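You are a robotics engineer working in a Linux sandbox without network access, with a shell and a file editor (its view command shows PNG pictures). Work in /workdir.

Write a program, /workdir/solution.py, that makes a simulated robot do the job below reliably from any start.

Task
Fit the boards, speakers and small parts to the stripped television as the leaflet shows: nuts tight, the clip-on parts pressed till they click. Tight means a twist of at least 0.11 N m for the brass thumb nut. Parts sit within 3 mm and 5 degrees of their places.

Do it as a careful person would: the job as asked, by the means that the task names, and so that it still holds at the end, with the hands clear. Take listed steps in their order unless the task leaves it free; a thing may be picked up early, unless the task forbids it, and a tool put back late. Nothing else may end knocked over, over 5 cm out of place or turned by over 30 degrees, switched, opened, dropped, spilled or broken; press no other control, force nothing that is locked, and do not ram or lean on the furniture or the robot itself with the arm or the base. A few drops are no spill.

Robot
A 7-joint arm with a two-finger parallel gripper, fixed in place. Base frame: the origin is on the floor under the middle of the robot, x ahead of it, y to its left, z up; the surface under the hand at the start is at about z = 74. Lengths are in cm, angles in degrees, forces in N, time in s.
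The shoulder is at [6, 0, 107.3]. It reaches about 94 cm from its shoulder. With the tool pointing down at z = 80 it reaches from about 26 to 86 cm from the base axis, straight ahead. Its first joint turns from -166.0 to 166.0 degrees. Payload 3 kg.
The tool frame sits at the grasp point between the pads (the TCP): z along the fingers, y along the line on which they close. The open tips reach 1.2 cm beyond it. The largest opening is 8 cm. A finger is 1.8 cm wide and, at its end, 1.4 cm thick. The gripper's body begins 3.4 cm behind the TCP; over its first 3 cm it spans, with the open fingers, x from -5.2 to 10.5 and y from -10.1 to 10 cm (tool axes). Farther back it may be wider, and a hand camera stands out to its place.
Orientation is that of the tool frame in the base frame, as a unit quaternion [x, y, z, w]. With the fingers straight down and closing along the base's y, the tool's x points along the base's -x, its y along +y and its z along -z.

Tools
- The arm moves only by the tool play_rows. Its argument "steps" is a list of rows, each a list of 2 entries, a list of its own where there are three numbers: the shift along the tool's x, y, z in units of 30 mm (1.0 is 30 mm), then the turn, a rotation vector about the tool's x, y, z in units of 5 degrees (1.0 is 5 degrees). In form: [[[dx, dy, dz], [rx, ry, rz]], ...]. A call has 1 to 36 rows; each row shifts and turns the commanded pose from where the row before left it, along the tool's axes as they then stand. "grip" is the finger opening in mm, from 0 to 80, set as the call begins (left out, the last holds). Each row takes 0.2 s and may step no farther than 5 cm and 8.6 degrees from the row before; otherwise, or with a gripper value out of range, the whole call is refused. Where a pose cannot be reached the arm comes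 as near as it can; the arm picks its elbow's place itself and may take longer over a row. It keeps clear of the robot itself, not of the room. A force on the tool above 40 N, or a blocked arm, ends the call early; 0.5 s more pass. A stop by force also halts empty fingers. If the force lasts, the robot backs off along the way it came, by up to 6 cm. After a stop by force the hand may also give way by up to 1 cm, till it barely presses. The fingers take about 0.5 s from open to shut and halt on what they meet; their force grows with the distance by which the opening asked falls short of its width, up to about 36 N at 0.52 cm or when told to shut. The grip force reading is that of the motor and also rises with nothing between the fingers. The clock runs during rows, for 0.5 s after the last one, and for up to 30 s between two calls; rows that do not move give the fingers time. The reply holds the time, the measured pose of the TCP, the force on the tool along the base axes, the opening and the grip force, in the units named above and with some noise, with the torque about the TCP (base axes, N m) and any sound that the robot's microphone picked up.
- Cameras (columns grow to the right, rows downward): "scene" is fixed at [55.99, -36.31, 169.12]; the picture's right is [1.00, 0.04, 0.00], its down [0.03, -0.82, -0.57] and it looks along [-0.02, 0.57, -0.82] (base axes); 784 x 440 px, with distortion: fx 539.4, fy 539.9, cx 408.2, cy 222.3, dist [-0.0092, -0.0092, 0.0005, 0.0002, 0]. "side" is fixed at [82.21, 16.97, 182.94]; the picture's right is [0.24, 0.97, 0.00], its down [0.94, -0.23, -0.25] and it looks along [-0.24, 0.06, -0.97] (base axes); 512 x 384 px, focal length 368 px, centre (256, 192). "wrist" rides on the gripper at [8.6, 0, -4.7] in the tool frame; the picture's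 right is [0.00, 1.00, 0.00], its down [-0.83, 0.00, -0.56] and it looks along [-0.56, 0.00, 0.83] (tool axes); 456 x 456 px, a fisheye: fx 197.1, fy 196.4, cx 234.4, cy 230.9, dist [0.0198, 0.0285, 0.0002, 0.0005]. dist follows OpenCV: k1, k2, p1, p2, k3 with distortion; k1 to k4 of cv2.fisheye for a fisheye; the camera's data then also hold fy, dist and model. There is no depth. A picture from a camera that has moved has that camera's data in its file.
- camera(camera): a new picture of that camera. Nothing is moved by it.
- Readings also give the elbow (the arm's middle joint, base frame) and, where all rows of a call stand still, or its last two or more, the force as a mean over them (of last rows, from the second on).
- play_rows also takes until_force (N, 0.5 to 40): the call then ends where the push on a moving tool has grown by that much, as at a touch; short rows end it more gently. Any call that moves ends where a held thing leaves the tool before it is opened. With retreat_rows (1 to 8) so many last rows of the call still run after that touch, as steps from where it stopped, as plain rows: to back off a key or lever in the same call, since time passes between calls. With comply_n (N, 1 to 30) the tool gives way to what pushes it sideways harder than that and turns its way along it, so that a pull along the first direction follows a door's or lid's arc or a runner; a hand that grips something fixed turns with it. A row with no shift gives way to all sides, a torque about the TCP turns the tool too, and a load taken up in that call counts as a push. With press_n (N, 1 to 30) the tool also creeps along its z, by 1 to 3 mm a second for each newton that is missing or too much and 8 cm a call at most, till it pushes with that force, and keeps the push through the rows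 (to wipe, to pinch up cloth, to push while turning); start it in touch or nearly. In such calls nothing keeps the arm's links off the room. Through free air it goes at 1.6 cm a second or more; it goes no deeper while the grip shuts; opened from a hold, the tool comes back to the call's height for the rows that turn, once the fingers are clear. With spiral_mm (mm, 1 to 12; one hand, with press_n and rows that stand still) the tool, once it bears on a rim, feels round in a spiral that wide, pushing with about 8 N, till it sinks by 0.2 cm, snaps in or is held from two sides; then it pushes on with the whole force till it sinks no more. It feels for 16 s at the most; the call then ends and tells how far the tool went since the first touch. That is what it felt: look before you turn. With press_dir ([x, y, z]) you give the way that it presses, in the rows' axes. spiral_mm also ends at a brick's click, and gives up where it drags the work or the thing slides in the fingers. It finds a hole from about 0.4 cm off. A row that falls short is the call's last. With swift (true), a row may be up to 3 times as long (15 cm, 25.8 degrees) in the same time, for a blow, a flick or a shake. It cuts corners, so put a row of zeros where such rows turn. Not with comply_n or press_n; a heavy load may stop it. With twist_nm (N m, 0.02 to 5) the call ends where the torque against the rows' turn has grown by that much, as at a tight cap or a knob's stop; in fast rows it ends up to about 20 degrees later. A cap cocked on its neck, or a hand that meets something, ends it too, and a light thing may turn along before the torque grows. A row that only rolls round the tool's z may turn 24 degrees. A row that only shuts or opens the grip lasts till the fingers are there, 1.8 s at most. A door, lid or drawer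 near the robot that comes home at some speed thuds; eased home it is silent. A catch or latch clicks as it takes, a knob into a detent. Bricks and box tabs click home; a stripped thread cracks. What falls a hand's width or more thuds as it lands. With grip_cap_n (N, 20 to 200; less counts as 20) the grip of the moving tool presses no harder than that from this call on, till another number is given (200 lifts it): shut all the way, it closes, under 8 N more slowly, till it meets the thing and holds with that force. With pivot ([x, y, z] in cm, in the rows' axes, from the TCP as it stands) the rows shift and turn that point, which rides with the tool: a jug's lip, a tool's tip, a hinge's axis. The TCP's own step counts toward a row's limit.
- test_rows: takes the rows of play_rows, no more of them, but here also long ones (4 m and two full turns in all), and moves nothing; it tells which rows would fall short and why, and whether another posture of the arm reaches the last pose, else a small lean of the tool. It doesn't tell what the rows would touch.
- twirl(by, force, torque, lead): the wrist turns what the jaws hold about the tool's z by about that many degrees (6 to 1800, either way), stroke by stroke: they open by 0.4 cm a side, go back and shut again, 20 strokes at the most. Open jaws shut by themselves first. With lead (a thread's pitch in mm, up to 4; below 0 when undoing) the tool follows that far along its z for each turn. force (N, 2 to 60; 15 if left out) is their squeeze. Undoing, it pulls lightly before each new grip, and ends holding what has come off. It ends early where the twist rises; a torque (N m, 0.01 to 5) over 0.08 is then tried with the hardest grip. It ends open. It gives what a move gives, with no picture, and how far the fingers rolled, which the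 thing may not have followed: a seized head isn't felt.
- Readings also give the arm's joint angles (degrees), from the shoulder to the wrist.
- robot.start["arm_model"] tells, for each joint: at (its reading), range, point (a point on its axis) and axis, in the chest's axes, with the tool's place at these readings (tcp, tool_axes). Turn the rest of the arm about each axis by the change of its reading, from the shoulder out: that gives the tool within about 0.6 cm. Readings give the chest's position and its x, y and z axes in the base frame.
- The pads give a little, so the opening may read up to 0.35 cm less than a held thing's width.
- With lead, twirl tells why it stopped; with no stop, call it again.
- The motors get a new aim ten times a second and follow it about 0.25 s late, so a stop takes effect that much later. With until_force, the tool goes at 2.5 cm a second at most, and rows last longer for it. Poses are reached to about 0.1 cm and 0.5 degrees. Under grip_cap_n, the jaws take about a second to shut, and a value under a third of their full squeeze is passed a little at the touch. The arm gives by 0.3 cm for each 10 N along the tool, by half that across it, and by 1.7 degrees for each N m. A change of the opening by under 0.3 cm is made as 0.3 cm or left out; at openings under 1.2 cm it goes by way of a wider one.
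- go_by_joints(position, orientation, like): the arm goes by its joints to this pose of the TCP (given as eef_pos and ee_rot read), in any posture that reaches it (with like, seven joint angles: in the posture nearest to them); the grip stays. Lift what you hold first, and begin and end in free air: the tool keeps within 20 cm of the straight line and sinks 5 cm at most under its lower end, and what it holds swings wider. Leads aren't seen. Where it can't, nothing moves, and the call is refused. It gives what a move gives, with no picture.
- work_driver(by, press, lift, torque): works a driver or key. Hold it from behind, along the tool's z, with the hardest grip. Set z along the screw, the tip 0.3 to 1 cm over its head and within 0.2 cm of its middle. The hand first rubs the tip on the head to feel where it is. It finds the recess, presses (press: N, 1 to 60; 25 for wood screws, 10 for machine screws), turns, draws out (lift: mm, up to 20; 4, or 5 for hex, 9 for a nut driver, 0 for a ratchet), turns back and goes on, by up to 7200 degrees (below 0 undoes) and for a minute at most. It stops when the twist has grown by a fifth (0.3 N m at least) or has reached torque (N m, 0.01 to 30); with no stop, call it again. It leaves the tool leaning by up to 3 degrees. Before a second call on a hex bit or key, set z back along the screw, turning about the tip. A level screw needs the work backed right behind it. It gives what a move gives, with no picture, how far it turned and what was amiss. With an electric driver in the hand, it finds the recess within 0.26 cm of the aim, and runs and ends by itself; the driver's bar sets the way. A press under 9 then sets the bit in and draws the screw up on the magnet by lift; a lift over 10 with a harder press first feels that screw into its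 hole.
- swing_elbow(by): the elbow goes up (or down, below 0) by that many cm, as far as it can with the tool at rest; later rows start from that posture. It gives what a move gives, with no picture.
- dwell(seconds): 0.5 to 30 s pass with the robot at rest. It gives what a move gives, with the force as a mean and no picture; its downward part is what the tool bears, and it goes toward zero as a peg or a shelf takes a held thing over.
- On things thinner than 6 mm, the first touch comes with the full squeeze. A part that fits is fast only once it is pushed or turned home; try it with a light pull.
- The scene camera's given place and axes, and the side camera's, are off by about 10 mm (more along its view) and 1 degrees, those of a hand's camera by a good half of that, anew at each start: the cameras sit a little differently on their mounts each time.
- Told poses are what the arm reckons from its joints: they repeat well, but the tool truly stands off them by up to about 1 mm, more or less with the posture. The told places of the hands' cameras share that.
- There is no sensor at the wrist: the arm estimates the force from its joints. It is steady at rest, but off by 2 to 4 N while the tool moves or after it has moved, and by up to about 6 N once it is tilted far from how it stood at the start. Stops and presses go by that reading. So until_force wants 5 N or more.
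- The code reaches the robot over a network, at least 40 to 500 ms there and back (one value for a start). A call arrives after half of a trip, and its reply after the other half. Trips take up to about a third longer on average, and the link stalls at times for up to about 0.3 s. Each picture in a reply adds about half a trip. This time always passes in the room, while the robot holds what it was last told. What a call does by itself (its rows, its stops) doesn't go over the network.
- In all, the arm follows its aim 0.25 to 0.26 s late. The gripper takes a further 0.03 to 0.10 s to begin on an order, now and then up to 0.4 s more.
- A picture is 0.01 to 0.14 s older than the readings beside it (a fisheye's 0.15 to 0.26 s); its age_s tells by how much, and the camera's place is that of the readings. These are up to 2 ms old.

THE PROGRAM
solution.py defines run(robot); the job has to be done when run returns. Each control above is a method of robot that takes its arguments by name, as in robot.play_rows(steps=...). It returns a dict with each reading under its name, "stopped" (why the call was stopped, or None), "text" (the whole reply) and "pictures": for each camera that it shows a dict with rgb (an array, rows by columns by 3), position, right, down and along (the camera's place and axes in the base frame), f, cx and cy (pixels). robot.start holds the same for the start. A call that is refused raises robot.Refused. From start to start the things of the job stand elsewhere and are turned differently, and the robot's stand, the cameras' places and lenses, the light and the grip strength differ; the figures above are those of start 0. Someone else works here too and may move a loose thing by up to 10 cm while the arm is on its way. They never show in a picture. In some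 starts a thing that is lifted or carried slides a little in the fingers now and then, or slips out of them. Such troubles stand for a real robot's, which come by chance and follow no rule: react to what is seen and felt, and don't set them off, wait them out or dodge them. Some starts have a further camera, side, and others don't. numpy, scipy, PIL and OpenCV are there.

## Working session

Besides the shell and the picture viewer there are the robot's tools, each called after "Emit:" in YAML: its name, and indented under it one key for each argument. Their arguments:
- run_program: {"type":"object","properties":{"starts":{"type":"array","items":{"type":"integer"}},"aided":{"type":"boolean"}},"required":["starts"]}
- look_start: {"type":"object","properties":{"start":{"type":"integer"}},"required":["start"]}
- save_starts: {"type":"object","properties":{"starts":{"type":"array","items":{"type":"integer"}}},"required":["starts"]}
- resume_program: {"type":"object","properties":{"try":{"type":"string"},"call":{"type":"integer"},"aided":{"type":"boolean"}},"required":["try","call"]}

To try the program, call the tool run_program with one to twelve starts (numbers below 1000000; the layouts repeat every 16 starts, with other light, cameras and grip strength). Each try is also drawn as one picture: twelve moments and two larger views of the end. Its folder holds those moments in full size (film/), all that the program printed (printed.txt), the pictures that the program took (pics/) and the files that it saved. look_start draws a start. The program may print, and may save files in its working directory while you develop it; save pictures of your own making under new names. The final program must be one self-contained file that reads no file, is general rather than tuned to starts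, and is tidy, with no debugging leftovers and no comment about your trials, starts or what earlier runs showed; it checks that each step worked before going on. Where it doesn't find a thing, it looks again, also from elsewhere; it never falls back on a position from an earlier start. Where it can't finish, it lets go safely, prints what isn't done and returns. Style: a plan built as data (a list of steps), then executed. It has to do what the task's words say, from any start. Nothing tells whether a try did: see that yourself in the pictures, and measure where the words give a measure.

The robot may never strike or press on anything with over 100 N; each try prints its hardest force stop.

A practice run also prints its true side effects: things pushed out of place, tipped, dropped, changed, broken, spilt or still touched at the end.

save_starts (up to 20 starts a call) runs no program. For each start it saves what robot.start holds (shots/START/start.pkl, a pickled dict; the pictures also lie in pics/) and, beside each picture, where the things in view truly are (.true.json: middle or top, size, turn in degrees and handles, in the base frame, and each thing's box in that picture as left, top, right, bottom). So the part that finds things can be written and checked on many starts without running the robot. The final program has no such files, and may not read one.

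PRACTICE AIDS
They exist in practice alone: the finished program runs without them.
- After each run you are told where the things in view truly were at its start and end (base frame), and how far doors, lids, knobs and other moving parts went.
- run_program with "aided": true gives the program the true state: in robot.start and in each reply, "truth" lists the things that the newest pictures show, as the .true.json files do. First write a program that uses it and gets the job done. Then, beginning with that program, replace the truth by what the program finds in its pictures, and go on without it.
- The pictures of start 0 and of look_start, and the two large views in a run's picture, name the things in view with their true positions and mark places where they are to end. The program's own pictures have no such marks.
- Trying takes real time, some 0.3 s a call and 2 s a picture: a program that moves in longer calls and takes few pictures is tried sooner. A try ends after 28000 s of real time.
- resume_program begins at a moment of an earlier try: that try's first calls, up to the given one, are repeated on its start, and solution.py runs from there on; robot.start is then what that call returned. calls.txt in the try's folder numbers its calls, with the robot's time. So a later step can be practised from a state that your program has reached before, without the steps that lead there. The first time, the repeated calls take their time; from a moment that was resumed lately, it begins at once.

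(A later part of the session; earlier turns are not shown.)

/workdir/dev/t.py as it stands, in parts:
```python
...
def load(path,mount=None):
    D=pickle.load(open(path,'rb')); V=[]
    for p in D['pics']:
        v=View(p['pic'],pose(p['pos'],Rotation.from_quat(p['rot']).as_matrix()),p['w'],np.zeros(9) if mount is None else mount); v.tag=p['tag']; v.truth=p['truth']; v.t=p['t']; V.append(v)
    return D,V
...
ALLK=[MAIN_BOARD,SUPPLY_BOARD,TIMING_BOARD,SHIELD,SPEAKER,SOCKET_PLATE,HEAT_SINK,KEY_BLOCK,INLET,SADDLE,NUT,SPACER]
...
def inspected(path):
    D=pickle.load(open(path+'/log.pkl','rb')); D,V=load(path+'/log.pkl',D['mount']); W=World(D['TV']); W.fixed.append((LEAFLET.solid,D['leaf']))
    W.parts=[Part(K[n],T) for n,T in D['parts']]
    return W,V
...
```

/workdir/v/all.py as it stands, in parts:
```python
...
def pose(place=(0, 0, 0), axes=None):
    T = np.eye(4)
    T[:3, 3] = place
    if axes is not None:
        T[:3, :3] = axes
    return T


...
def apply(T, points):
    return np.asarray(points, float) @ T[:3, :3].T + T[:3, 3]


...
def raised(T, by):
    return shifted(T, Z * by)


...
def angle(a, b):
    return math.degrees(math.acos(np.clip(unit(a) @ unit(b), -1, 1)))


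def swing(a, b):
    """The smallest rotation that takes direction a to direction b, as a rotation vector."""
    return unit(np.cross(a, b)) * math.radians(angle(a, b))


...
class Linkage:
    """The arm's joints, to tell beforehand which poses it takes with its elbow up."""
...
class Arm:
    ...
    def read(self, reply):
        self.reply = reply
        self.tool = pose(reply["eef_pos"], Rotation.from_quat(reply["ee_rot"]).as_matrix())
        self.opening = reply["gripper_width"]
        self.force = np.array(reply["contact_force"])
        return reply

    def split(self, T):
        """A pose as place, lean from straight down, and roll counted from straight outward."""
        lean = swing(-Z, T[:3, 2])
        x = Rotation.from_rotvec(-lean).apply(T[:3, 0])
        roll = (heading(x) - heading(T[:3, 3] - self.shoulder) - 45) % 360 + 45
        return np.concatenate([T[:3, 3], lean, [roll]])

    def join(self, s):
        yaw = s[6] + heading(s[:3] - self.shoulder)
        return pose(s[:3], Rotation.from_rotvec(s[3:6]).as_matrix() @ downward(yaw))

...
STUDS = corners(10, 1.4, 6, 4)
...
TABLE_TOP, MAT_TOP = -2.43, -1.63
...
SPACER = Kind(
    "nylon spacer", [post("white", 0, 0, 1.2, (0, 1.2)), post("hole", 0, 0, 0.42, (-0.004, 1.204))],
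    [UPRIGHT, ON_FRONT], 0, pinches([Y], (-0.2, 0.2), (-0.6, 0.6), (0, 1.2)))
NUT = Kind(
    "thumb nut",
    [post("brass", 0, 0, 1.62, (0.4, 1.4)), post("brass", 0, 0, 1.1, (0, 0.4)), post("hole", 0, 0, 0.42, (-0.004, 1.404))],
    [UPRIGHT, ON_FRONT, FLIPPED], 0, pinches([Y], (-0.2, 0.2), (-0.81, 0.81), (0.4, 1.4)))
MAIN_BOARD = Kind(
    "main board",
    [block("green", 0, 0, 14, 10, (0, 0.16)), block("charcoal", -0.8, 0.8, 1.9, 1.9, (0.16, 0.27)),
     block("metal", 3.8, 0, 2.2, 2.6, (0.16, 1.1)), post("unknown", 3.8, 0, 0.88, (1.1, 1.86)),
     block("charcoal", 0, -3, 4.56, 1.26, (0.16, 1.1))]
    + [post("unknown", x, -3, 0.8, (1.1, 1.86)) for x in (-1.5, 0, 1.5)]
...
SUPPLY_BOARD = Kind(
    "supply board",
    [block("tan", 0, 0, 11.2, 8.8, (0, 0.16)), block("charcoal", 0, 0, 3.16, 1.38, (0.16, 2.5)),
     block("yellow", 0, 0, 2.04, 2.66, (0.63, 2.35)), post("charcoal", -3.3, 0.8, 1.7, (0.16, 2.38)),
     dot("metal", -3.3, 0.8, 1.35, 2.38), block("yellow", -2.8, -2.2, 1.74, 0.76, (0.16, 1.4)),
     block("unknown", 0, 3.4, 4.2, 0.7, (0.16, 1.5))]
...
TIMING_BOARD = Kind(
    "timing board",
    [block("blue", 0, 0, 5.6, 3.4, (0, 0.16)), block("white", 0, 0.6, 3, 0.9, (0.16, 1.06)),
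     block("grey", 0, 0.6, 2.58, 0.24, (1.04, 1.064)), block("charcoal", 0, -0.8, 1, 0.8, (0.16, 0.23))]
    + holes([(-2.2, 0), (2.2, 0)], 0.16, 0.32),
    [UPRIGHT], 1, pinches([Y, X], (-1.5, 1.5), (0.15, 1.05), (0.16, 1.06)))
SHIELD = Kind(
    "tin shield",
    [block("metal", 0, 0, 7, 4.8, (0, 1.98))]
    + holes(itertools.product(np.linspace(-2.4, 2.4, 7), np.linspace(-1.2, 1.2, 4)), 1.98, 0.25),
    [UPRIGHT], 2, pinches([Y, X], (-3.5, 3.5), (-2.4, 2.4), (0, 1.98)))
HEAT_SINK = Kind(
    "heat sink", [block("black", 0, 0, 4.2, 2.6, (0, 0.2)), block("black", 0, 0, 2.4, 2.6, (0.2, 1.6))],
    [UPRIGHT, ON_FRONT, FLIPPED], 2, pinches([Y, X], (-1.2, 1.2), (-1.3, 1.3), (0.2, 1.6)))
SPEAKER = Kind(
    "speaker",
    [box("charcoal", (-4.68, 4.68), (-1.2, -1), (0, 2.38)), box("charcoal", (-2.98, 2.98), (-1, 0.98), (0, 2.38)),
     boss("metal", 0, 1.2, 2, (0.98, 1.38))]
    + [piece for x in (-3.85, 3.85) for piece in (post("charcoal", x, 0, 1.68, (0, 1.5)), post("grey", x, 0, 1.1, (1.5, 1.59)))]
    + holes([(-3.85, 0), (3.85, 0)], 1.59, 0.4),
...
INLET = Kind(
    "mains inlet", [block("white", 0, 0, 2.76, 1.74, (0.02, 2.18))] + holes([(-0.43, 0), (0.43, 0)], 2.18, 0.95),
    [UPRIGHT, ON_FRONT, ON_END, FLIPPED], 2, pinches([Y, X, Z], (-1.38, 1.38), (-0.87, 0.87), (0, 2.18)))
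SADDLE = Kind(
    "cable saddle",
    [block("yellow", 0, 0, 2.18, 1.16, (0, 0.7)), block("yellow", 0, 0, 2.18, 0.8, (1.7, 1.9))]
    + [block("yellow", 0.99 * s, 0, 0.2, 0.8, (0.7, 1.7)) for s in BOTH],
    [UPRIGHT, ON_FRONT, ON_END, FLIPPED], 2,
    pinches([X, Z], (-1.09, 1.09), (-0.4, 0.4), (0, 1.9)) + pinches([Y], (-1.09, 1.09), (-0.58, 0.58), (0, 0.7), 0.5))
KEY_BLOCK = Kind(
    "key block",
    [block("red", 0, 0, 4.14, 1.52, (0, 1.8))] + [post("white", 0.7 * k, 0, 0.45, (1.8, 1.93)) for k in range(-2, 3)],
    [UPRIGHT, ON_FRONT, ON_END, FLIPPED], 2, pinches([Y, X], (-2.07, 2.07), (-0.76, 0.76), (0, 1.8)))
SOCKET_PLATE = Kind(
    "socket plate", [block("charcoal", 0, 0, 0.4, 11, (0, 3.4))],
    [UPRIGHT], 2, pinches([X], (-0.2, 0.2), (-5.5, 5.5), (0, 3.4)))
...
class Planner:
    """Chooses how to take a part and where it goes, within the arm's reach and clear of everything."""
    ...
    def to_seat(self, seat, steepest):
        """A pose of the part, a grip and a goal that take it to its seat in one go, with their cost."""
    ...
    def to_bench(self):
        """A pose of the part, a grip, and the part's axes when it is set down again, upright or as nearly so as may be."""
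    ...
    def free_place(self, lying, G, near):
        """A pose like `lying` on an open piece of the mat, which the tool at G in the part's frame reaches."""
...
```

```bash
cd /workdir; cat dev/t.py dev/x_rec.py dev/e9.py dev/c_id.py
```

```text
import sys,glob,pickle,time
src=''.join(open(f).read() for f in sorted(glob.glob('/workdir/dev/m[0-9]*_*.py')))
exec(compile(src,'/workdir/v/all.py','exec')); open('/workdir/v/all.py','w').write(src)
from PIL import Image
np.set_printoptions(precision=3,suppress=True,linewidth=170)
def gam(I,g=.6): return (255*(np.clip(I,0,255)/255.)**g).astype(np.uint8)
def grid(I,n,fn='/workdir/v/a.png'):
    I=list(I)
    while len(I)%n: I.append(np.zeros_like(I[0]))
    Image.fromarray(np.vstack([np.hstack(I[i:i+n]) for i in range(0,len(I),n)])).save(fn)
def load(path,mount=None):
    D=pickle.load(open(path,'rb')); V=[]
    for p in D['pics']:
        v=View(p['pic'],pose(p['pos'],Rotation.from_quat(p['rot']).as_matrix()),p['w'],np.zeros(9) if mount is None else mount); v.tag=p['tag']; v.truth=p['truth']; v.t=p['t']; V.append(v)
    return D,V
def survey(s): return load(f'/workdir/runs/00{7 if s<8 else 8}_start{s}/log.pkl')
def truths(V):
    return list({(t['name'],tuple(t['centre'])):t for v in V for t in v.truth or []}.values())
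def ortho(v,T,x0,x1,y0,y1,step):
    return cv2.remap(v.rgb,v.project(plane_grid(T,x0,x1,y0,y1,step)).astype(np.float32),None,cv2.INTER_CUBIC)[::-1].copy()
def load_old(path,mount=np.zeros(9)):
    V=[]
    for l in pickle.load(open(path,'rb')):
        v=View(l['pic'],pose(l['p'],l['R']),l['w'],mount); v.tag=l['tag']; V.append(v)
    return V
def rule(img,x0,y1,step,every=1):
    "draws a cm grid on an ortho picture"
    img=img.copy(); h,w=img.shape[:2]; ov=img.copy()
    for x in np.arange(math.ceil(x0),x0+w*step,every):
        c=int(round((x-x0)/step)); ov[:,c:c+1]=(0,255,255); cv2.putText(img,f'{x:g}',(c+2,12),0,.42,(255,255,0),1)
    for y in np.arange(math.floor(y1),y1-h*step,-every):
        r=int(round((y1-y)/step))-1; ov[r:r+1]=(0,255,255); cv2.putText(img,f'{y:g}',(2,r-2),0,.42,(255,255,0),1)
    return cv2.addWeighted(img,.8,ov,.2,0)
def crop(v,P,half,n=300):
    z=unit(P-v.eye); x=np.cross(z,Z); x=unit(x) if np.linalg.norm(x)>.25 else unit(-v.T[:3,0]-z*(-v.T[:3,0]@z)); y=np.cross(z,x)
    g=np.linspace(-half,half,n); Q=P+g[None,:,None]*x+g[:,None,None]*y
    img=gam(cv2.remap(v.rgb,v.project(Q).astype(np.float32),None,cv2.INTER_CUBIC)); d=np.linalg.norm(P-v.eye)
    def to(W):
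        r=W-v.eye; k=d/(r@z); return np.stack([(r@x)*k,(r@y)*k],-1)/half*(n-1)/2+(n-1)/2
    return img,to
def overlay(v,solid,T,P=None,half=None,n=300,others=(),col=(255,0,255)):
    P=apply(T,(solid.low+solid.high)/2) if P is None else P
    half=half or np.linalg.norm(solid.high-solid.low)/2*1.05
    img,to=crop(v,P,half,n); m=Marks(v,solid,T,list(others),2,spacing=1.5)
    for q in to(apply(T,m.points)): cv2.circle(img,(int(q[0]*16),int(q[1]*16)),9,col,-1,cv2.LINE_AA,4)
    return img
def fit_dims(solid,items,reach=2.0,tol=.5,sig=.15):
    "items: (view,T,others). refits the ends of each piece"
    n=len(solid.pieces); H=np.zeros((n,6,6)); Ms=[]
    for v,T,o in items:
        m=Marks(v,solid,T,o,reach)
        if not len(m.points): continue
        W=apply(T,m.points); G=np.stack([((v.project(W+.001*T[:3,a])-v.project(W))*m.across).sum(1)/.001 for a in range(3)],1)
        t=(m.points-solid.mid[m.piece])/solid.half[m.piece]
        Ms.append((m.piece,np.hstack([G,G*t]),m.errors(T),m.weight))
    pc,J,e,w=(np.concatenate(a) for a in zip(*Ms)); out=[]
    for k,p in enumerate(solid.pieces):
        s=pc==k; B=np.eye(6)
        if p[2]>=0:
            a,b=[i+3 for i in range(3) if i!=p[2]]; B[b,a]=1; B=np.delete(B,b,1)
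        Jk=J[s]@B; x=np.zeros(B.shape[1])
        for _ in range(8):
            r=e[s]+Jk@x; ww=w[s]/(1+(r/tol)**2)**2
            x=x-np.linalg.solve(Jk.T@(Jk*ww[:,None])+np.eye(len(x))/sig**2,Jk.T@(ww*r)+x/sig**2)
        x=B@x; mid=solid.mid[k]+x[:3]; half=np.maximum(solid.half[k]+x[3:],.005)
        out.append((p[0],np.array([mid-half,mid+half]),p[2]))
    return Solid(out)
def dump(solid):
    for k,p in enumerate(solid.pieces):
        m,h=solid.mid[k],solid.half[k]
        print(f"{k:2d} {p[0]:8s}{'BOX' if p[2]<0 else 'cyl'} c({m[0]:.2f},{m[1]:.2f}) s({2*h[0]:.2f},{2*h[1]:.2f}) z({m[2]-h[2]:.2f},{m[2]+h[2]:.2f})")
def calib_dev(V,solid,T,mount,reaches=(10,6,3,2),intr=1):
    sp=np.array([.6,.6,.6,.012,.012,.012,.004*intr+1e-6,1.5*intr+1e-4,1.5*intr+1e-4, 2,2,.5,.002,.002,.05]); x=np.r_[mount,np.zeros(6)]
    for reach in reaches:
        for v in V: v.correct(x[:9])
        M=[Marks(v,solid,T@twist(x[9:]),[],reach,spacing=3) for v in V]
        def err(x):
            for v in V: v.correct(x[:9])
            Tx=T@twist(x[9:]); return np.concatenate([m.errors(Tx) for m in M])
        w=np.concatenate([m.weight for m in M]); x,cov=adjust(err,w,x,sp,reach/3)
    e=err(x); return x[:9],T@twist(x[9:]),np.median(abs(e[w>.5]))
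def joint_fit(make,P,sets,reach,tol,sig=.15,msig=None,psig=None,spacing=2.5,verbose=False):
    """make(P)->Solid; P dict of shape numbers; sets: dicts V,T,mount[,x0,others,z]. One linearisation."""
    names=list(P); S=make(P); n=len(names)
    dS=[]
    for k in names:
        S2=make({**P,k:P[k]+.01}); dS.append(np.hstack([S2.mid-S.mid,S2.half-S.half])/.01)
    dS=np.array(dS).reshape(n,len(S.mid),6)
    msig=np.array([.6,.6,.6,.012,.012,.012,.004,1.5,1.5]) if msig is None else np.array(msig)
    psig=np.array([2,2,.5,.002,.002,.05]) if psig is None else np.array(psig)
    N=n+15*len(sets); Js=[];es=[];ws=[]
    for i,q in enumerate(sets):
        T=q['T']
        for v in q['V']:
            v.correct(q['mount']); m=Marks(v,S,T,q.get('others',[]),reach,spacing)
            if not len(m.points): continue
            W=apply(T,m.points); p0=v.project(W); e=m.errors(T)
            G=np.stack([((v.project(W+.001*T[:3,a])-p0)*m.across).sum(1)/.001 for a in range(3)],1)
            t=(m.points-S.mid[m.piece])/S.half[m.piece]
            J=np.zeros((len(e),n+15)); J[:,:n]=np.einsum('ik,nik->in',np.hstack([G,G*t]),dS[:,m.piece])
            J[:,n:n+3]=G; J[:,n+3:n+6]=np.cross(m.points,G)
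            for a in range(9):
                d=np.eye(9)[a]*1e-4; v.correct(q['mount']+d); J[:,n+6+a]=(m.errors(T)-e)/1e-4
            v.correct(q['mount']); Js.append((i,J,e,m.weight))
    sp=np.concatenate([[sig.get(k,sig['*']) if isinstance(sig,dict) else sig for k in names]]+[np.r_[q.get('psig',psig),msig] for q in sets])
    x0=np.concatenate([np.zeros(n)]+[np.r_[np.zeros(6),q['mount'] if msig[0]>.01 else np.zeros(9)] for q in sets]); x=np.zeros(N)
    for _ in range(7):
        H=np.diag(1/sp**2); g=(x+x0)/sp**2; R=[]
        for i,J,e,w in Js:
            ix=np.r_[:n,n+15*i:n+15*i+15]; r=e+J@x[ix]; ww=w/(1+(r/tol)**2)**2; R.append(r[w>.5])
            H[np.ix_(ix,ix)]+=J.T@(J*ww[:,None]); g[ix]+=J.T@(ww*r)
        x=x-np.linalg.solve(H,g)
    sd=np.sqrt(np.diag(np.linalg.inv(H)))
    for i,q in enumerate(sets):
        y=x[n+15*i:n+15*i+15]; q['T']=q['T']@twist(y[:6]); q['mount']=q['mount']+y[6:]
        for v in q['V']: v.correct(q['mount'])
    P={k:P[k]+x[j] for j,k in enumerate(names)}
    if verbose: print('med',round(np.median(abs(np.concatenate(R))),3),' '.join(f'{k}={P[k]:.2f}'+('?' if sd[j]>.03 else '') for j,k in enumerate(names)))
    return P
def close0():
    P,Q=pickle.load(open('/workdir/v/tv2.pkl','rb')); return load_old('/workdir/runs/006_start0/log.pkl',Q[0][1]),Q[0][0]@pose((0,.26,0)),Q[0][1]
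def seeing(V,P,n=4,rmax=205):
    return sorted([v for v in V if np.linalg.norm(v.project(P)-v.c)<rmax and v.project(P)[1]<330],key=lambda v:np.linalg.norm(v.eye-P))[:n]
def calibrated(s):
    TV,mount=pickle.load(open('/workdir/v/cal16.pkl','rb'))[s]; D,V=survey(s)
    for v in V: v.correct(mount)
    return TV,V
KN={'nylon spacer':SPACER,'brass thumb nut':NUT,'green main board':MAIN_BOARD,'blue timing board':TIMING_BOARD,'black heat sink':HEAT_SINK,'brown supply board':SUPPLY_BOARD,'tin shield':SHIELD,'small speaker':SPEAKER,'white mains inlet':INLET}
def kind_of(name): return KN.get(name) or (SADDLE if 'saddle' in name else KEY_BLOCK if 'key' in name else SOCKET_PLATE if 'plate' in name else None)
def colour_stats(items,fn=None):
    "items: (view,scene)"
    C={}
    for v,scene in items:
        e=Evidence(v,scene,SPACER); px=np.stack(np.meshgrid(np.arange(0,456,2),np.arange(0,456,2)),-1)
        d,s,n,th=cast_scene([(hand_in_view(v.opening),v.tool)]+scene,v.eye,v.rays(px.reshape(-1,2)+0.)); s=s.reshape(228,228); th=th.reshape(228,228); up=n[:,2].reshape(228,228)>.6
        ok=(cv2.erode(s.astype(np.float32),np.ones((3,3)))==cv2.dilate(s.astype(np.float32),np.ones((3,3))))&in_picture(v,px)&(d.reshape(228,228)<32)&(th>0)
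        for k in np.unique(s[ok]):
            for t in np.unique(th[ok&(s==k)]):
                nm=next((q.name for q in ALLK if q.solid is scene[t-1][0]),'static')
                for u in (0,1):
                    c=e.colours[::2,::2][ok&(s==k)&(up==u)&(th==t)]
                    if len(c): C.setdefault((STUFFS[k],nm,u),[]).append(c[np.random.permutation(len(c))[:300]])
    for k in sorted(C):
        c=np.concatenate(C[k])
        if len(c)<40: continue
        m=np.median(c,0); o=c-m; b=o.mean(1); h=np.sqrt(((o-b[:,None])**2).sum(1))
        print(f'{k[0]:9s}{k[1]:14s}{"up" if k[2] else "side":5s}',len(c),(np.exp(m)-10).round(0),'b 5/95 %.2f %.2f  h50 %.3f h90 %.3f'%(*np.percentile(b,[5,95]),*np.percentile(h,[50,90])))
ALLK=[MAIN_BOARD,SUPPLY_BOARD,TIMING_BOARD,SHIELD,SPEAKER,SOCKET_PLATE,HEAT_SINK,KEY_BLOCK,INLET,SADDLE,NUT,SPACER]
COUNT={SPEAKER:2,SADDLE:2,NUT:4,SPACER:4}
K={k.name:k for k in ALLK}
def inspected(path):
    D=pickle.load(open(path+'/log.pkl','rb')); D,V=load(path+'/log.pkl',D['mount']); W=World(D['TV']); W.fixed.append((LEAFLET.solid,D['leaf']))
    W.parts=[Part(K[n],T) for n,T in D['parts']]
    return W,V
def truth_of(V,kind,P):
    tr=[t for v in V[::-1] for t in v.truth or [] if kind_of(t['name']) is kind]
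    return min(tr,key=lambda t:np.linalg.norm(np.array(t['centre'])-P)) if tr else None
import pickle, time
class Recorder:
    "development only: keeps pictures and truth"
    def __init__(s,robot):
        s.r=robot; s.start=robot.start; s.Refused=robot.Refused; s.pics=[]; s.truth={}; s.tag=''; s.last=robot.start; s.times={}
    def __getattr__(s,name):
        f=getattr(s.r,name)
        def call(**kw):
            t=time.time(); d=f(**kw); a=s.times.setdefault(name,[0,0]); a[0]+=1; a[1]+=time.time()-t
            if 'eef_pos' in d: s.last=d
            if name=='camera':
                p=dict(d['pictures'][kw['camera']]); p['rgb']=np.asarray(p['rgb'])
                s.pics.append(dict(tag=s.tag,pic=p,pos=s.last['eef_pos'],rot=s.last['ee_rot'],w=s.last['gripper_width'],t=s.last['t'],truth=d.get('truth')))
            return d
        return call
    def save(s,**kw):
        pickle.dump(dict(pics=s.pics,**kw),open('log.pkl','wb')); print({k:(v[0],round(v[1])) for k,v in s.times.items()})
ALLK=[MAIN_BOARD,SUPPLY_BOARD,TIMING_BOARD,SHIELD,SPEAKER,SOCKET_PLATE,HEAT_SINK,KEY_BLOCK,INLET,SADDLE,NUT,SPACER]
COUNT={SPEAKER:2,SADDLE:2,NUT:4,SPACER:4}
def run(robot):
    t0=time.time(); R=Recorder(robot); S=Scout(R); print('score',spot_chassis([View(robot.start['pictures']['wrist'],S.arm.tool,8,S.arm.mount)])[0])
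    R.tag='cal'; V=S.get_bearings(); R.tag='sur'; V+=S.survey(); W=S.world; print('mount',S.arm.mount.round(3),W.frame[:3,3].round(2),len(R.pics),round(time.time()-t0))
    for kind in ALLK:
        for f in W.search(kind,V,COUNT.get(kind,1))[:COUNT.get(kind,1)]: W.parts.append(Part(kind,f.T))
    todo=list(enumerate(W.parts)); todo.sort(key=lambda a:apply(inverse(W.frame),a[1].centre)[0])
    for i,p in todo:
        R.tag=i
        try: S.look_round(p.centre,9.5+1.1*p.kind.solid.radius,3)
        except Trouble as e: print(p.kind.name,e)
    R.save(TV=W.frame,mount=S.arm.mount,parts=[(p.kind.name,p.T) for p in W.parts],leaf=W.fixed[2][1]); print(round(time.time()-t0))
exec(open('/workdir/dev/t.py').read())
from multiprocessing import Pool
for k in ALLK: k.aspects
def one(path):
    W,V=inspected(path); out=[]; R=[]
    for i,p in enumerate(W.parts):
        U=[v for v in V if v.tag==i]
        if not U: continue
        f,sc,mg=W.identify(p,U); T=f.T; c=apply(T,p.kind.solid.centre); tilt=angle(T[:3,2],Z)
        t=truth_of(V,p.kind,c); bad=t and np.linalg.norm(c-t['centre'])<2 and (np.linalg.norm(c-t['centre'])>.3 or min(abs(tilt-t['tilt']),abs(180-tilt-t['tilt']) if p.kind is SPACER else 99)>4)
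        out.append((p.kind.name,f"{sc:.2f}/{f.share:.2f}/{mg:.2f}"+(f"t{tilt:.0f}" if tilt>4 else '')+('BAD' if bad else '')+(f'[{path[-2:]}]' if f.share<.25 or mg<.05 else '')))
        if f.share>.25: R.append((i,T)); p.T=T
    pickle.dump(R,open(path+'/ident.pkl','wb')); return out
if __name__=='__main__':
    with Pool(2) as p: R=sum(p.map(one,sorted(glob.glob('runs/013_*')),1),[])
    for k in ALLK: print(k.name,' '.join(sorted(l for n,l in R if n==k.name)))
```

View /workdir/start0/pics/000_scene.png

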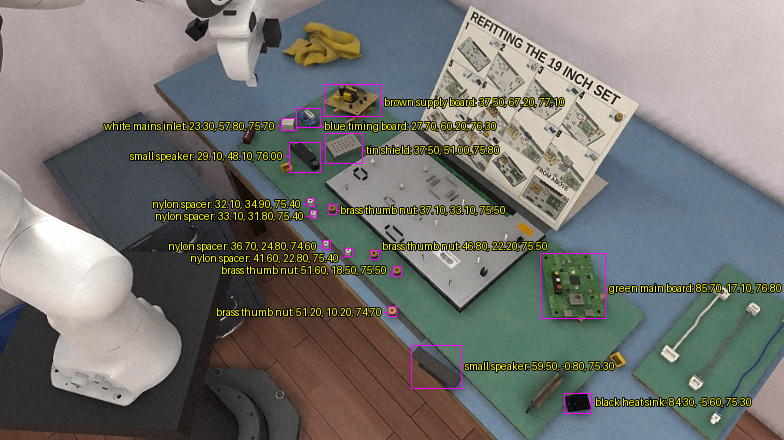

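```bash
cd /workdir; ls -lt v | head -50; ls runs
```

```text
total 9916
-rw-r--r-- 1 agent agent   69557 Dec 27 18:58 all.py
-rw-r--r-- 1 agent agent  856650 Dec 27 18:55 a.png
-rw-r--r-- 1 agent agent   10379 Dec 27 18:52 id.txt
-rw-r--r-- 1 agent agent   56520 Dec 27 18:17 found16.pkl
-rw-r--r-- 1 agent agent    2714 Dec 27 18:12 leaf16.pkl
-rw-r--r-- 1 agent agent    5811 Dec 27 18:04 parts0.pkl
-rw-r--r-- 1 agent agent 1011267 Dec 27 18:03 b.png
-rw-r--r-- 1 agent agent    2327 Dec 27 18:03 poses0.pkl
-rw-r--r-- 1 agent agent    4378 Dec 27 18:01 cal16.pkl
-rw-r--r-- 1 agent agent    3920 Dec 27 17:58 tv2.pkl
-rw-r--r-- 1 agent agent    6637 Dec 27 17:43 tv.pkl
-rw-r--r-- 1 agent agent   22645 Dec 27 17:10 truth.txt
-rw-r--r-- 1 agent agent 2076494 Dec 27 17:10 g3.png
-rw-r--r-- 1 agent agent 2058861 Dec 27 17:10 g2.png
-rw-r--r-- 1 agent agent 1973695 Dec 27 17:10 g1.png
-rw-r--r-- 1 agent agent 1967863 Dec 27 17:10 g0.png
002_start1
003_start0
004_start0
005_start0
006_start0
007_start0
007_start1
007_start2
007_start3
007_start4
007_start5
007_start6
007_start7
008_start10
008_start11
008_start12
008_start13
008_start14
008_start15
008_start8
008_start9
009_start0
010_start0
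011_start0
012_start0
012_start14
012_start4
012_start8
013_start10
013_start13
013_start2
013_start20
013_start24
013_start7
```

```bash
cd /workdir; ls runs/004_start0 runs/004_start0/pics | head -40; ls runs/003_start0/pics | head -30; cat runs/013_start2/printed.txt | head -60
```

```text
runs/004_start0:
calls.txt
film
film.png
log.pkl
pics
printed.txt
solution.py

runs/004_start0/pics:
000_scene.json
000_scene.png
000_side.json
000_side.png
000_wrist.json
000_wrist.png
005_wrist.json
005_wrist.png
007_wrist.json
007_wrist.png
010_wrist.json
010_wrist.png
013_wrist.json
013_wrist.png
016_wrist.json
016_wrist.png
018_wrist.json
018_wrist.png
021_wrist.json
021_wrist.png
023_wrist.json
023_wrist.png
027_wrist.json
027_wrist.png
029_wrist.json
029_wrist.png
032_wrist.json
032_wrist.png
034_wrist.json
034_wrist.png
000_scene.json
000_scene.png
000_side.json
000_side.png
000_wrist.json
000_wrist.png
003_wrist.json
003_wrist.png
007_wrist.json
007_wrist.png
009_wrist.json
009_wrist.png
012_wrist.json
012_wrist.png
014_wrist.json
014_wrist.png
016_wrist.json
016_wrist.png
019_wrist.json
019_wrist.png
021_wrist.json
021_wrist.png
023_wrist.json
023_wrist.png
026_wrist.json
026_wrist.png
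028_wrist.json
028_wrist.png
030_wrist.json
030_wrist.png
score 1.6561808586120605
mount [-8.90e-02  3.40e-02  4.55e-01  1.00e-03 -1.60e-02 -3.00e-03  1.00e-03
 -1.74e+00 -5.78e-01] [51.13 41.14 76.41] 16 80
{'camera': (76, 107), 'play_rows': (79, 234), 'swing_elbow': (1, 1)}
419
```

```bash
cd /workdir; cat > dev/c_plan.py <<'EOF'
exec(open('/workdir/dev/t.py').read())
from multiprocessing import Pool
for k in ALLK: k.aspects
ORDER=[(SPACER,(x,y,0)) for x,y in STUDS]+[(MAIN_BOARD,(10,1.4,1.2))]+[(NUT,(x,y,1.36)) for x,y in STUDS]+[(SOCKET_PLATE,(18.6,1.4,0)),(HEAT_SINK,(9.2,2.2,1.47)),(INLET,(-17,-5.5,0)),(SUPPLY_BOARD,(-12.8,2.2,.92)),(TIMING_BOARD,(-2,5.2,.4)),(SHIELD,(-2,5.2,0)),(SPEAKER,(-12,-10.4,0)),(SPEAKER,(12,-10.4,0)),(SADDLE,(-7,-5.8,0)),(SADDLE,(-.5,-4,0)),(KEY_BLOCK,(0,-10.6,0))]
def desc(T,g):
    A=T@g.G
    return f"ax{'XYZ'[g.pinch.axis.argmax()]} w{g.pinch.width:.1f} o{g.opening:.1f} G{g.G[:3,3].round(1)} sl{angle(g.G[:3,2],-Z):.0f} tilt{angle(A[:3,2],-Z):.0f} c{g.cost:.2f}"
def one(path):
    W,V=inspected(path); s=int(path.split('start')[1]); L=Linkage(pickle.load(open(f'/workdir/shots/{s%16}/start.pkl','rb')))
    ok=dict(pickle.load(open(path+'/ident.pkl','rb'))); out=[path]
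    for i,p in enumerate(W.parts): p.T=ok.get(i)
    for kind,at in ORDER:
        c=[p for p in W.parts if p.kind is kind and p.T is not None and not p.fitted]
        if not c: out.append(kind.name+' none'); continue
        p=c[0]; seat=W.frame@pose(at); t=time.time(); line=f"{kind.name[:12]:12s} r{np.linalg.norm((p.centre-L.shoulder)[:2]):.0f} t{angle(p.T[:3,2],Z):.0f}"
        for k in range(4):
            P=Planner(W,L,p); f,cost=P.to_seat(seat,STEEP)
            if f: line+=f" | seat {desc(*f[:2])} ={cost:.2f}"; break
            f,cost=P.to_bench()
            if not f: line+=' | NO'; break
            T,g,ly=f; G=P.free_place(ly,g.G,seat[:3,3])
            line+=f" | bench {desc(T,g)} ={cost:.2f}"
            if G is None: line+=' NOPLACE'; break
            line+=f" ->t{angle(G[:3,2],Z):.0f}"
            up=G[:3,np.argmax(abs(G[2,:3]))]; up=up*np.sign(up[2]); G=pose(G[:3,3],Rotation.from_rotvec(swing(up,Z)).as_matrix()@G[:3,:3])
            p.T=raised(G,W.frame[2,3]+MAT_TOP-apply(G,kind.skin)[:,2].min())
        p.T=seat; p.fitted=True; out.append(line+f" {time.time()-t:.1f}s")
    return '\n'.join(out)
STEEP=25
if __name__=='__main__':
    with Pool(2) as p:
        for r in p.map(one,sorted(sum([glob.glob('runs/013_start'+a) for a in sys.argv[1:]],[])),1): print(r)
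EOF
export OMP_NUM_THREADS=1 OPENBLAS_NUM_THREADS=1; time python dev/c_plan.py 2 10
```

```text
runs/013_start10
nylon spacer r31 t0 | seat axY w1.2 o2.4 G[-0.   0.   1.4] sl0 tilt0 c-0.03 =0.66 5.6s
nylon spacer r34 t1 | seat axY w1.2 o2.4 G[0.3 0.  1.4] sl0 tilt1 c0.02 =0.77 4.9s
nylon spacer r41 t1 | seat axY w1.2 o2.4 G[-0.   0.   1.4] sl0 tilt1 c-0.03 =0.06 1.5s
nylon spacer r33 t0 | seat axY w1.2 o2.4 G[-0.   0.   1.4] sl0 tilt0 c-0.03 =0.56 4.2s
main board   r70 t8 | seat axY w1.3 o2.5 G[ 0.4 -3.   1.7] sl0 tilt8 c0.05 =0.07 0.0s
thumb nut    r38 t1 | seat axY w1.6 o2.8 G[-0.   0.   1.6] sl0 tilt1 c-0.04 =0.29 5.7s
thumb nut    r34 t0 | seat axY w1.6 o2.4 G[-0.7  0.   1.7] sl0 tilt0 c0.22 =0.95 5.1s
thumb nut    r30 t1 | seat axY w1.6 o2.8 G[-0.   0.   1.6] sl0 tilt1 c-0.04 =0.94 5.1s
thumb nut none
socket plate r59 t0 | seat axX w0.4 o1.6 G[0.  0.  2.8] sl0 tilt0 c-0.13 =-0.12 0.0s
heat sink    r42 t21 | seat axX w2.4 o3.6 G[ 0.  -0.3  2.2] sl12 tilt25 c0.17 =2.27 0.6s
mains inlet  r56 t90 | bench axX w2.8 o4.0 G[0.  0.6 1.1] sl90 tilt1 c-0.03 =4.99 ->t90 | bench axX w2.8 o4.0 G[0.  1.  1.7] sl57 tilt33 c0.03 =1.03 ->t7 | seat axY w1.7 o2.9 G[-0.1  0.   2.1] sl0 tilt0 c-0.11 =0.02 0.2s
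supply board r69 t0 | seat axY w2.7 o3.9 G[0.  0.  2.9] sl0 tilt0 c-0.01 =0.10 0.0s
timing board r61 t1 | seat axY w0.9 o2.1 G[0.  0.6 1.6] sl0 tilt1 c-0.01 =0.01 0.0s
tin shield   r55 t0 | seat axY w4.8 o6.0 G[-0.2  0.   1.9] sl0 tilt0 c-0.10 =0.04 0.0s
speaker      r49 t0 | seat axY w2.6 o3.8 G[0.  0.1 1.6] sl0 tilt0 c-0.10 =-0.08 0.0s
speaker      r54 t0 | seat axY w2.6 o3.8 G[-0.   0.1  1.6] sl0 tilt0 c-0.10 =0.10 0.1s
cable saddle r57 t91 | bench axX w2.2 o3.0 G[ 0.  -1.2  1.6] sl57 tilt34 c0.89 =1.92 ->t7 | seat axX w2.2 o3.4 G[0.  0.  1.8] sl0 tilt0 c0.09 =0.18 0.1s
cable saddle none
key block    r49 t1 | seat axY w1.5 o2.7 G[-0.1  0.   2.1] sl0 tilt1 c-0.05 =0.09 0.1s
runs/013_start2
nylon spacer r42 t0 | seat axY w1.2 o2.4 G[-0.   0.   1.4] sl0 tilt0 c-0.03 =0.01 0.8s
nylon spacer r41 t1 | seat axY w1.2 o2.4 G[-0.   0.   1.4] sl0 tilt1 c-0.03 =0.05 1.1s
nylon spacer r40 t1 | seat axY w1.2 o2.0 G[-0.   0.   2.1] sl0 tilt1 c1.20 =1.27 10.9s
nylon spacer r38 t0 | seat axY w1.2 o2.4 G[-0.   0.   1.4] sl0 tilt0 c-0.03 =0.15 2.8s
main board   r81 t8 | seat axY w1.3 o2.5 G[ 0.4 -3.   1.8] sl12 tilt15 c0.22 =1.51 0.2s
thumb nut    r45 t0 | seat axY w1.6 o2.8 G[-0.   0.   1.6] sl0 tilt0 c-0.04 =-0.02 0.1s
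thumb nut    r48 t0 | seat axY w1.6 o2.8 G[-0.   0.   1.8] sl0 tilt0 c-0.03 =-0.00 0.1s
thumb nut    r42 t1 | seat axY w1.6 o2.8 G[-0.   0.   1.6] sl0 tilt1 c-0.04 =0.14 3.7s
thumb nut    r40 t1 | seat axY w1.6 o2.8 G[-0.   0.   1.8] sl0 tilt1 c-0.03 =-0.02 0.4s
socket plate r66 t0 | seat axX w0.4 o1.6 G[ 0.  -0.   2.8] sl0 tilt0 c-0.13 =-0.13 0.0s
heat sink    r75 t0 | seat axX w2.4 o3.6 G[ 0. -0.  2.] sl0 tilt0 c0.04 =0.06 0.1s
mains inlet  r63 t91 | bench axX w2.8 o4.0 G[0.  1.1 1.1] sl90 tilt1 c0.02 =5.04 ->t90 | bench axX w2.8 o4.0 G[0.  0.5 1.1] sl90 tilt0 c-0.03 =4.97 ->t90 | bench axX w2.8 o4.0 G[0.  0.5 1.1] sl90 tilt0 c-0.03 =4.97 ->t90 | bench axX w2.8 o4.0 G[0.  0.5 1.1] sl90 tilt0 c-0.03 =4.97 ->t90 0.5s
supply board r78 t0 | seat axY w2.7 o3.9 G[0.  0.  2.9] sl0 tilt0 c-0.01 =0.14 0.0s
timing board r69 t0 | seat axY w0.9 o2.1 G[0.  0.6 1.6] sl0 tilt0 c-0.01 =-0.00 0.0s
tin shield   r60 t0 | seat axX w7.0 o7.8 G[ 0.  -1.7  2.7] sl0 tilt0 c0.91 =0.91 0.3s
speaker      r57 t1 | seat axY w2.6 o3.8 G[0.  0.1 1.6] sl0 tilt1 c-0.10 =-0.09 0.0s
speaker      r49 t90 | bench axX w6.0 o6.5 G[ 0.  -0.3  3.1] sl57 tilt33 c1.99 =3.90 ->t7 | seat axY w2.6 o3.8 G[0.  0.1 1.6] sl0 tilt0 c-0.10 =-0.01 0.1s
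cable saddle r63 t90 | bench axX w2.2 o3.0 G[0.  1.1 1.6] sl57 tilt33 c0.88 =1.88 ->t7 | seat axX w2.2 o3.4 G[ 0.  -0.   1.8] sl0 tilt0 c0.09 =0.15 0.3s
cable saddle r66 t91 | bench axX w2.2 o3.4 G[0.  0.6 1.7] sl57 tilt34 c0.15 =1.14 ->t7 | seat axX w2.2 o3.0 G[ 0.  -0.2  1.8] sl0 tilt0 c0.27 =0.36 0.3s
key block    r55 t0 | seat axY w1.5 o2.7 G[-0.1  0.   2.1] sl0 tilt0 c-0.05 =0.10 0.0s
real	0m40.069s
user	1m0.825s
sys	0m0.616s
```

```bash
cd /workdir; df -h . | tail -1; du -sh runs; ls runs/013_start2/pics | wc -l; tail -5 runs/013_start2/calls.txt; cat runs/013_start2/pics/$(ls runs/013_start2/pics | tail -2 | head -1) | head -c 700; python - <<'EOF'
import pickle
D=pickle.load(open('/workdir/runs/013_start2/log.pkl','rb'))
print(D['pics'][-1]['truth'][:3])
s=pickle.load(open('/workdir/shots/0/start.pkl','rb')); print(list(s))
EOF
```

```text
/dev/vda        252G  2.7G   79G   4% /
1.2G	runs
158
152 339.4 s camera
153 344.8 s play_rows
154 345.1 s camera
155 349.5 s play_rows
156 349.8 s camera
{"position": [68.63, -6.7, 84.9], "right": [-0.856, 0.517, 0.0034], "down": [0.4281, 0.705, 0.5654], "along": [0.2899, 0.4855, -0.8248], "f": 197.1, "cx": 234.4, "cy": 230.9, "fy": 196.4, "dist": [0.0198, 0.0285, 0.0002, 0.0005], "model": "fisheye", "age_s": 0.208}[{'name': 'nylon spacer', 'centre': [29.2, 35.6, 75.4], 'size': [1.2, 1.2, 1.2], 'yaw': 41.0, 'tilt': 0, 'foot_top_z': [74.8, 76.0]}, {'name': 'nylon spacer', 'centre': [22.8, 37.9, 74.6], 'size': [1.2, 1.2, 1.2], 'yaw': -48.0, 'tilt': 0, 'foot_top_z': [74.0, 75.2]}, {'name': 'nylon spacer', 'centre': [36.1, 25.7, 74.6], 'size': [1.2, 1.2, 1.2], 'yaw': 28.0, 'tilt': 0, 'foot_top_z': [74.0, 75.2]}]
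['stopped', 'text', 't', 'eef_pos', 'ee_rot', 'contact_force', 'moment', 'gripper_width', 'finger_force', 'joint angles', 'elbow', 'chest position', 'chest axes', 'pictures', 'arm_model']
```

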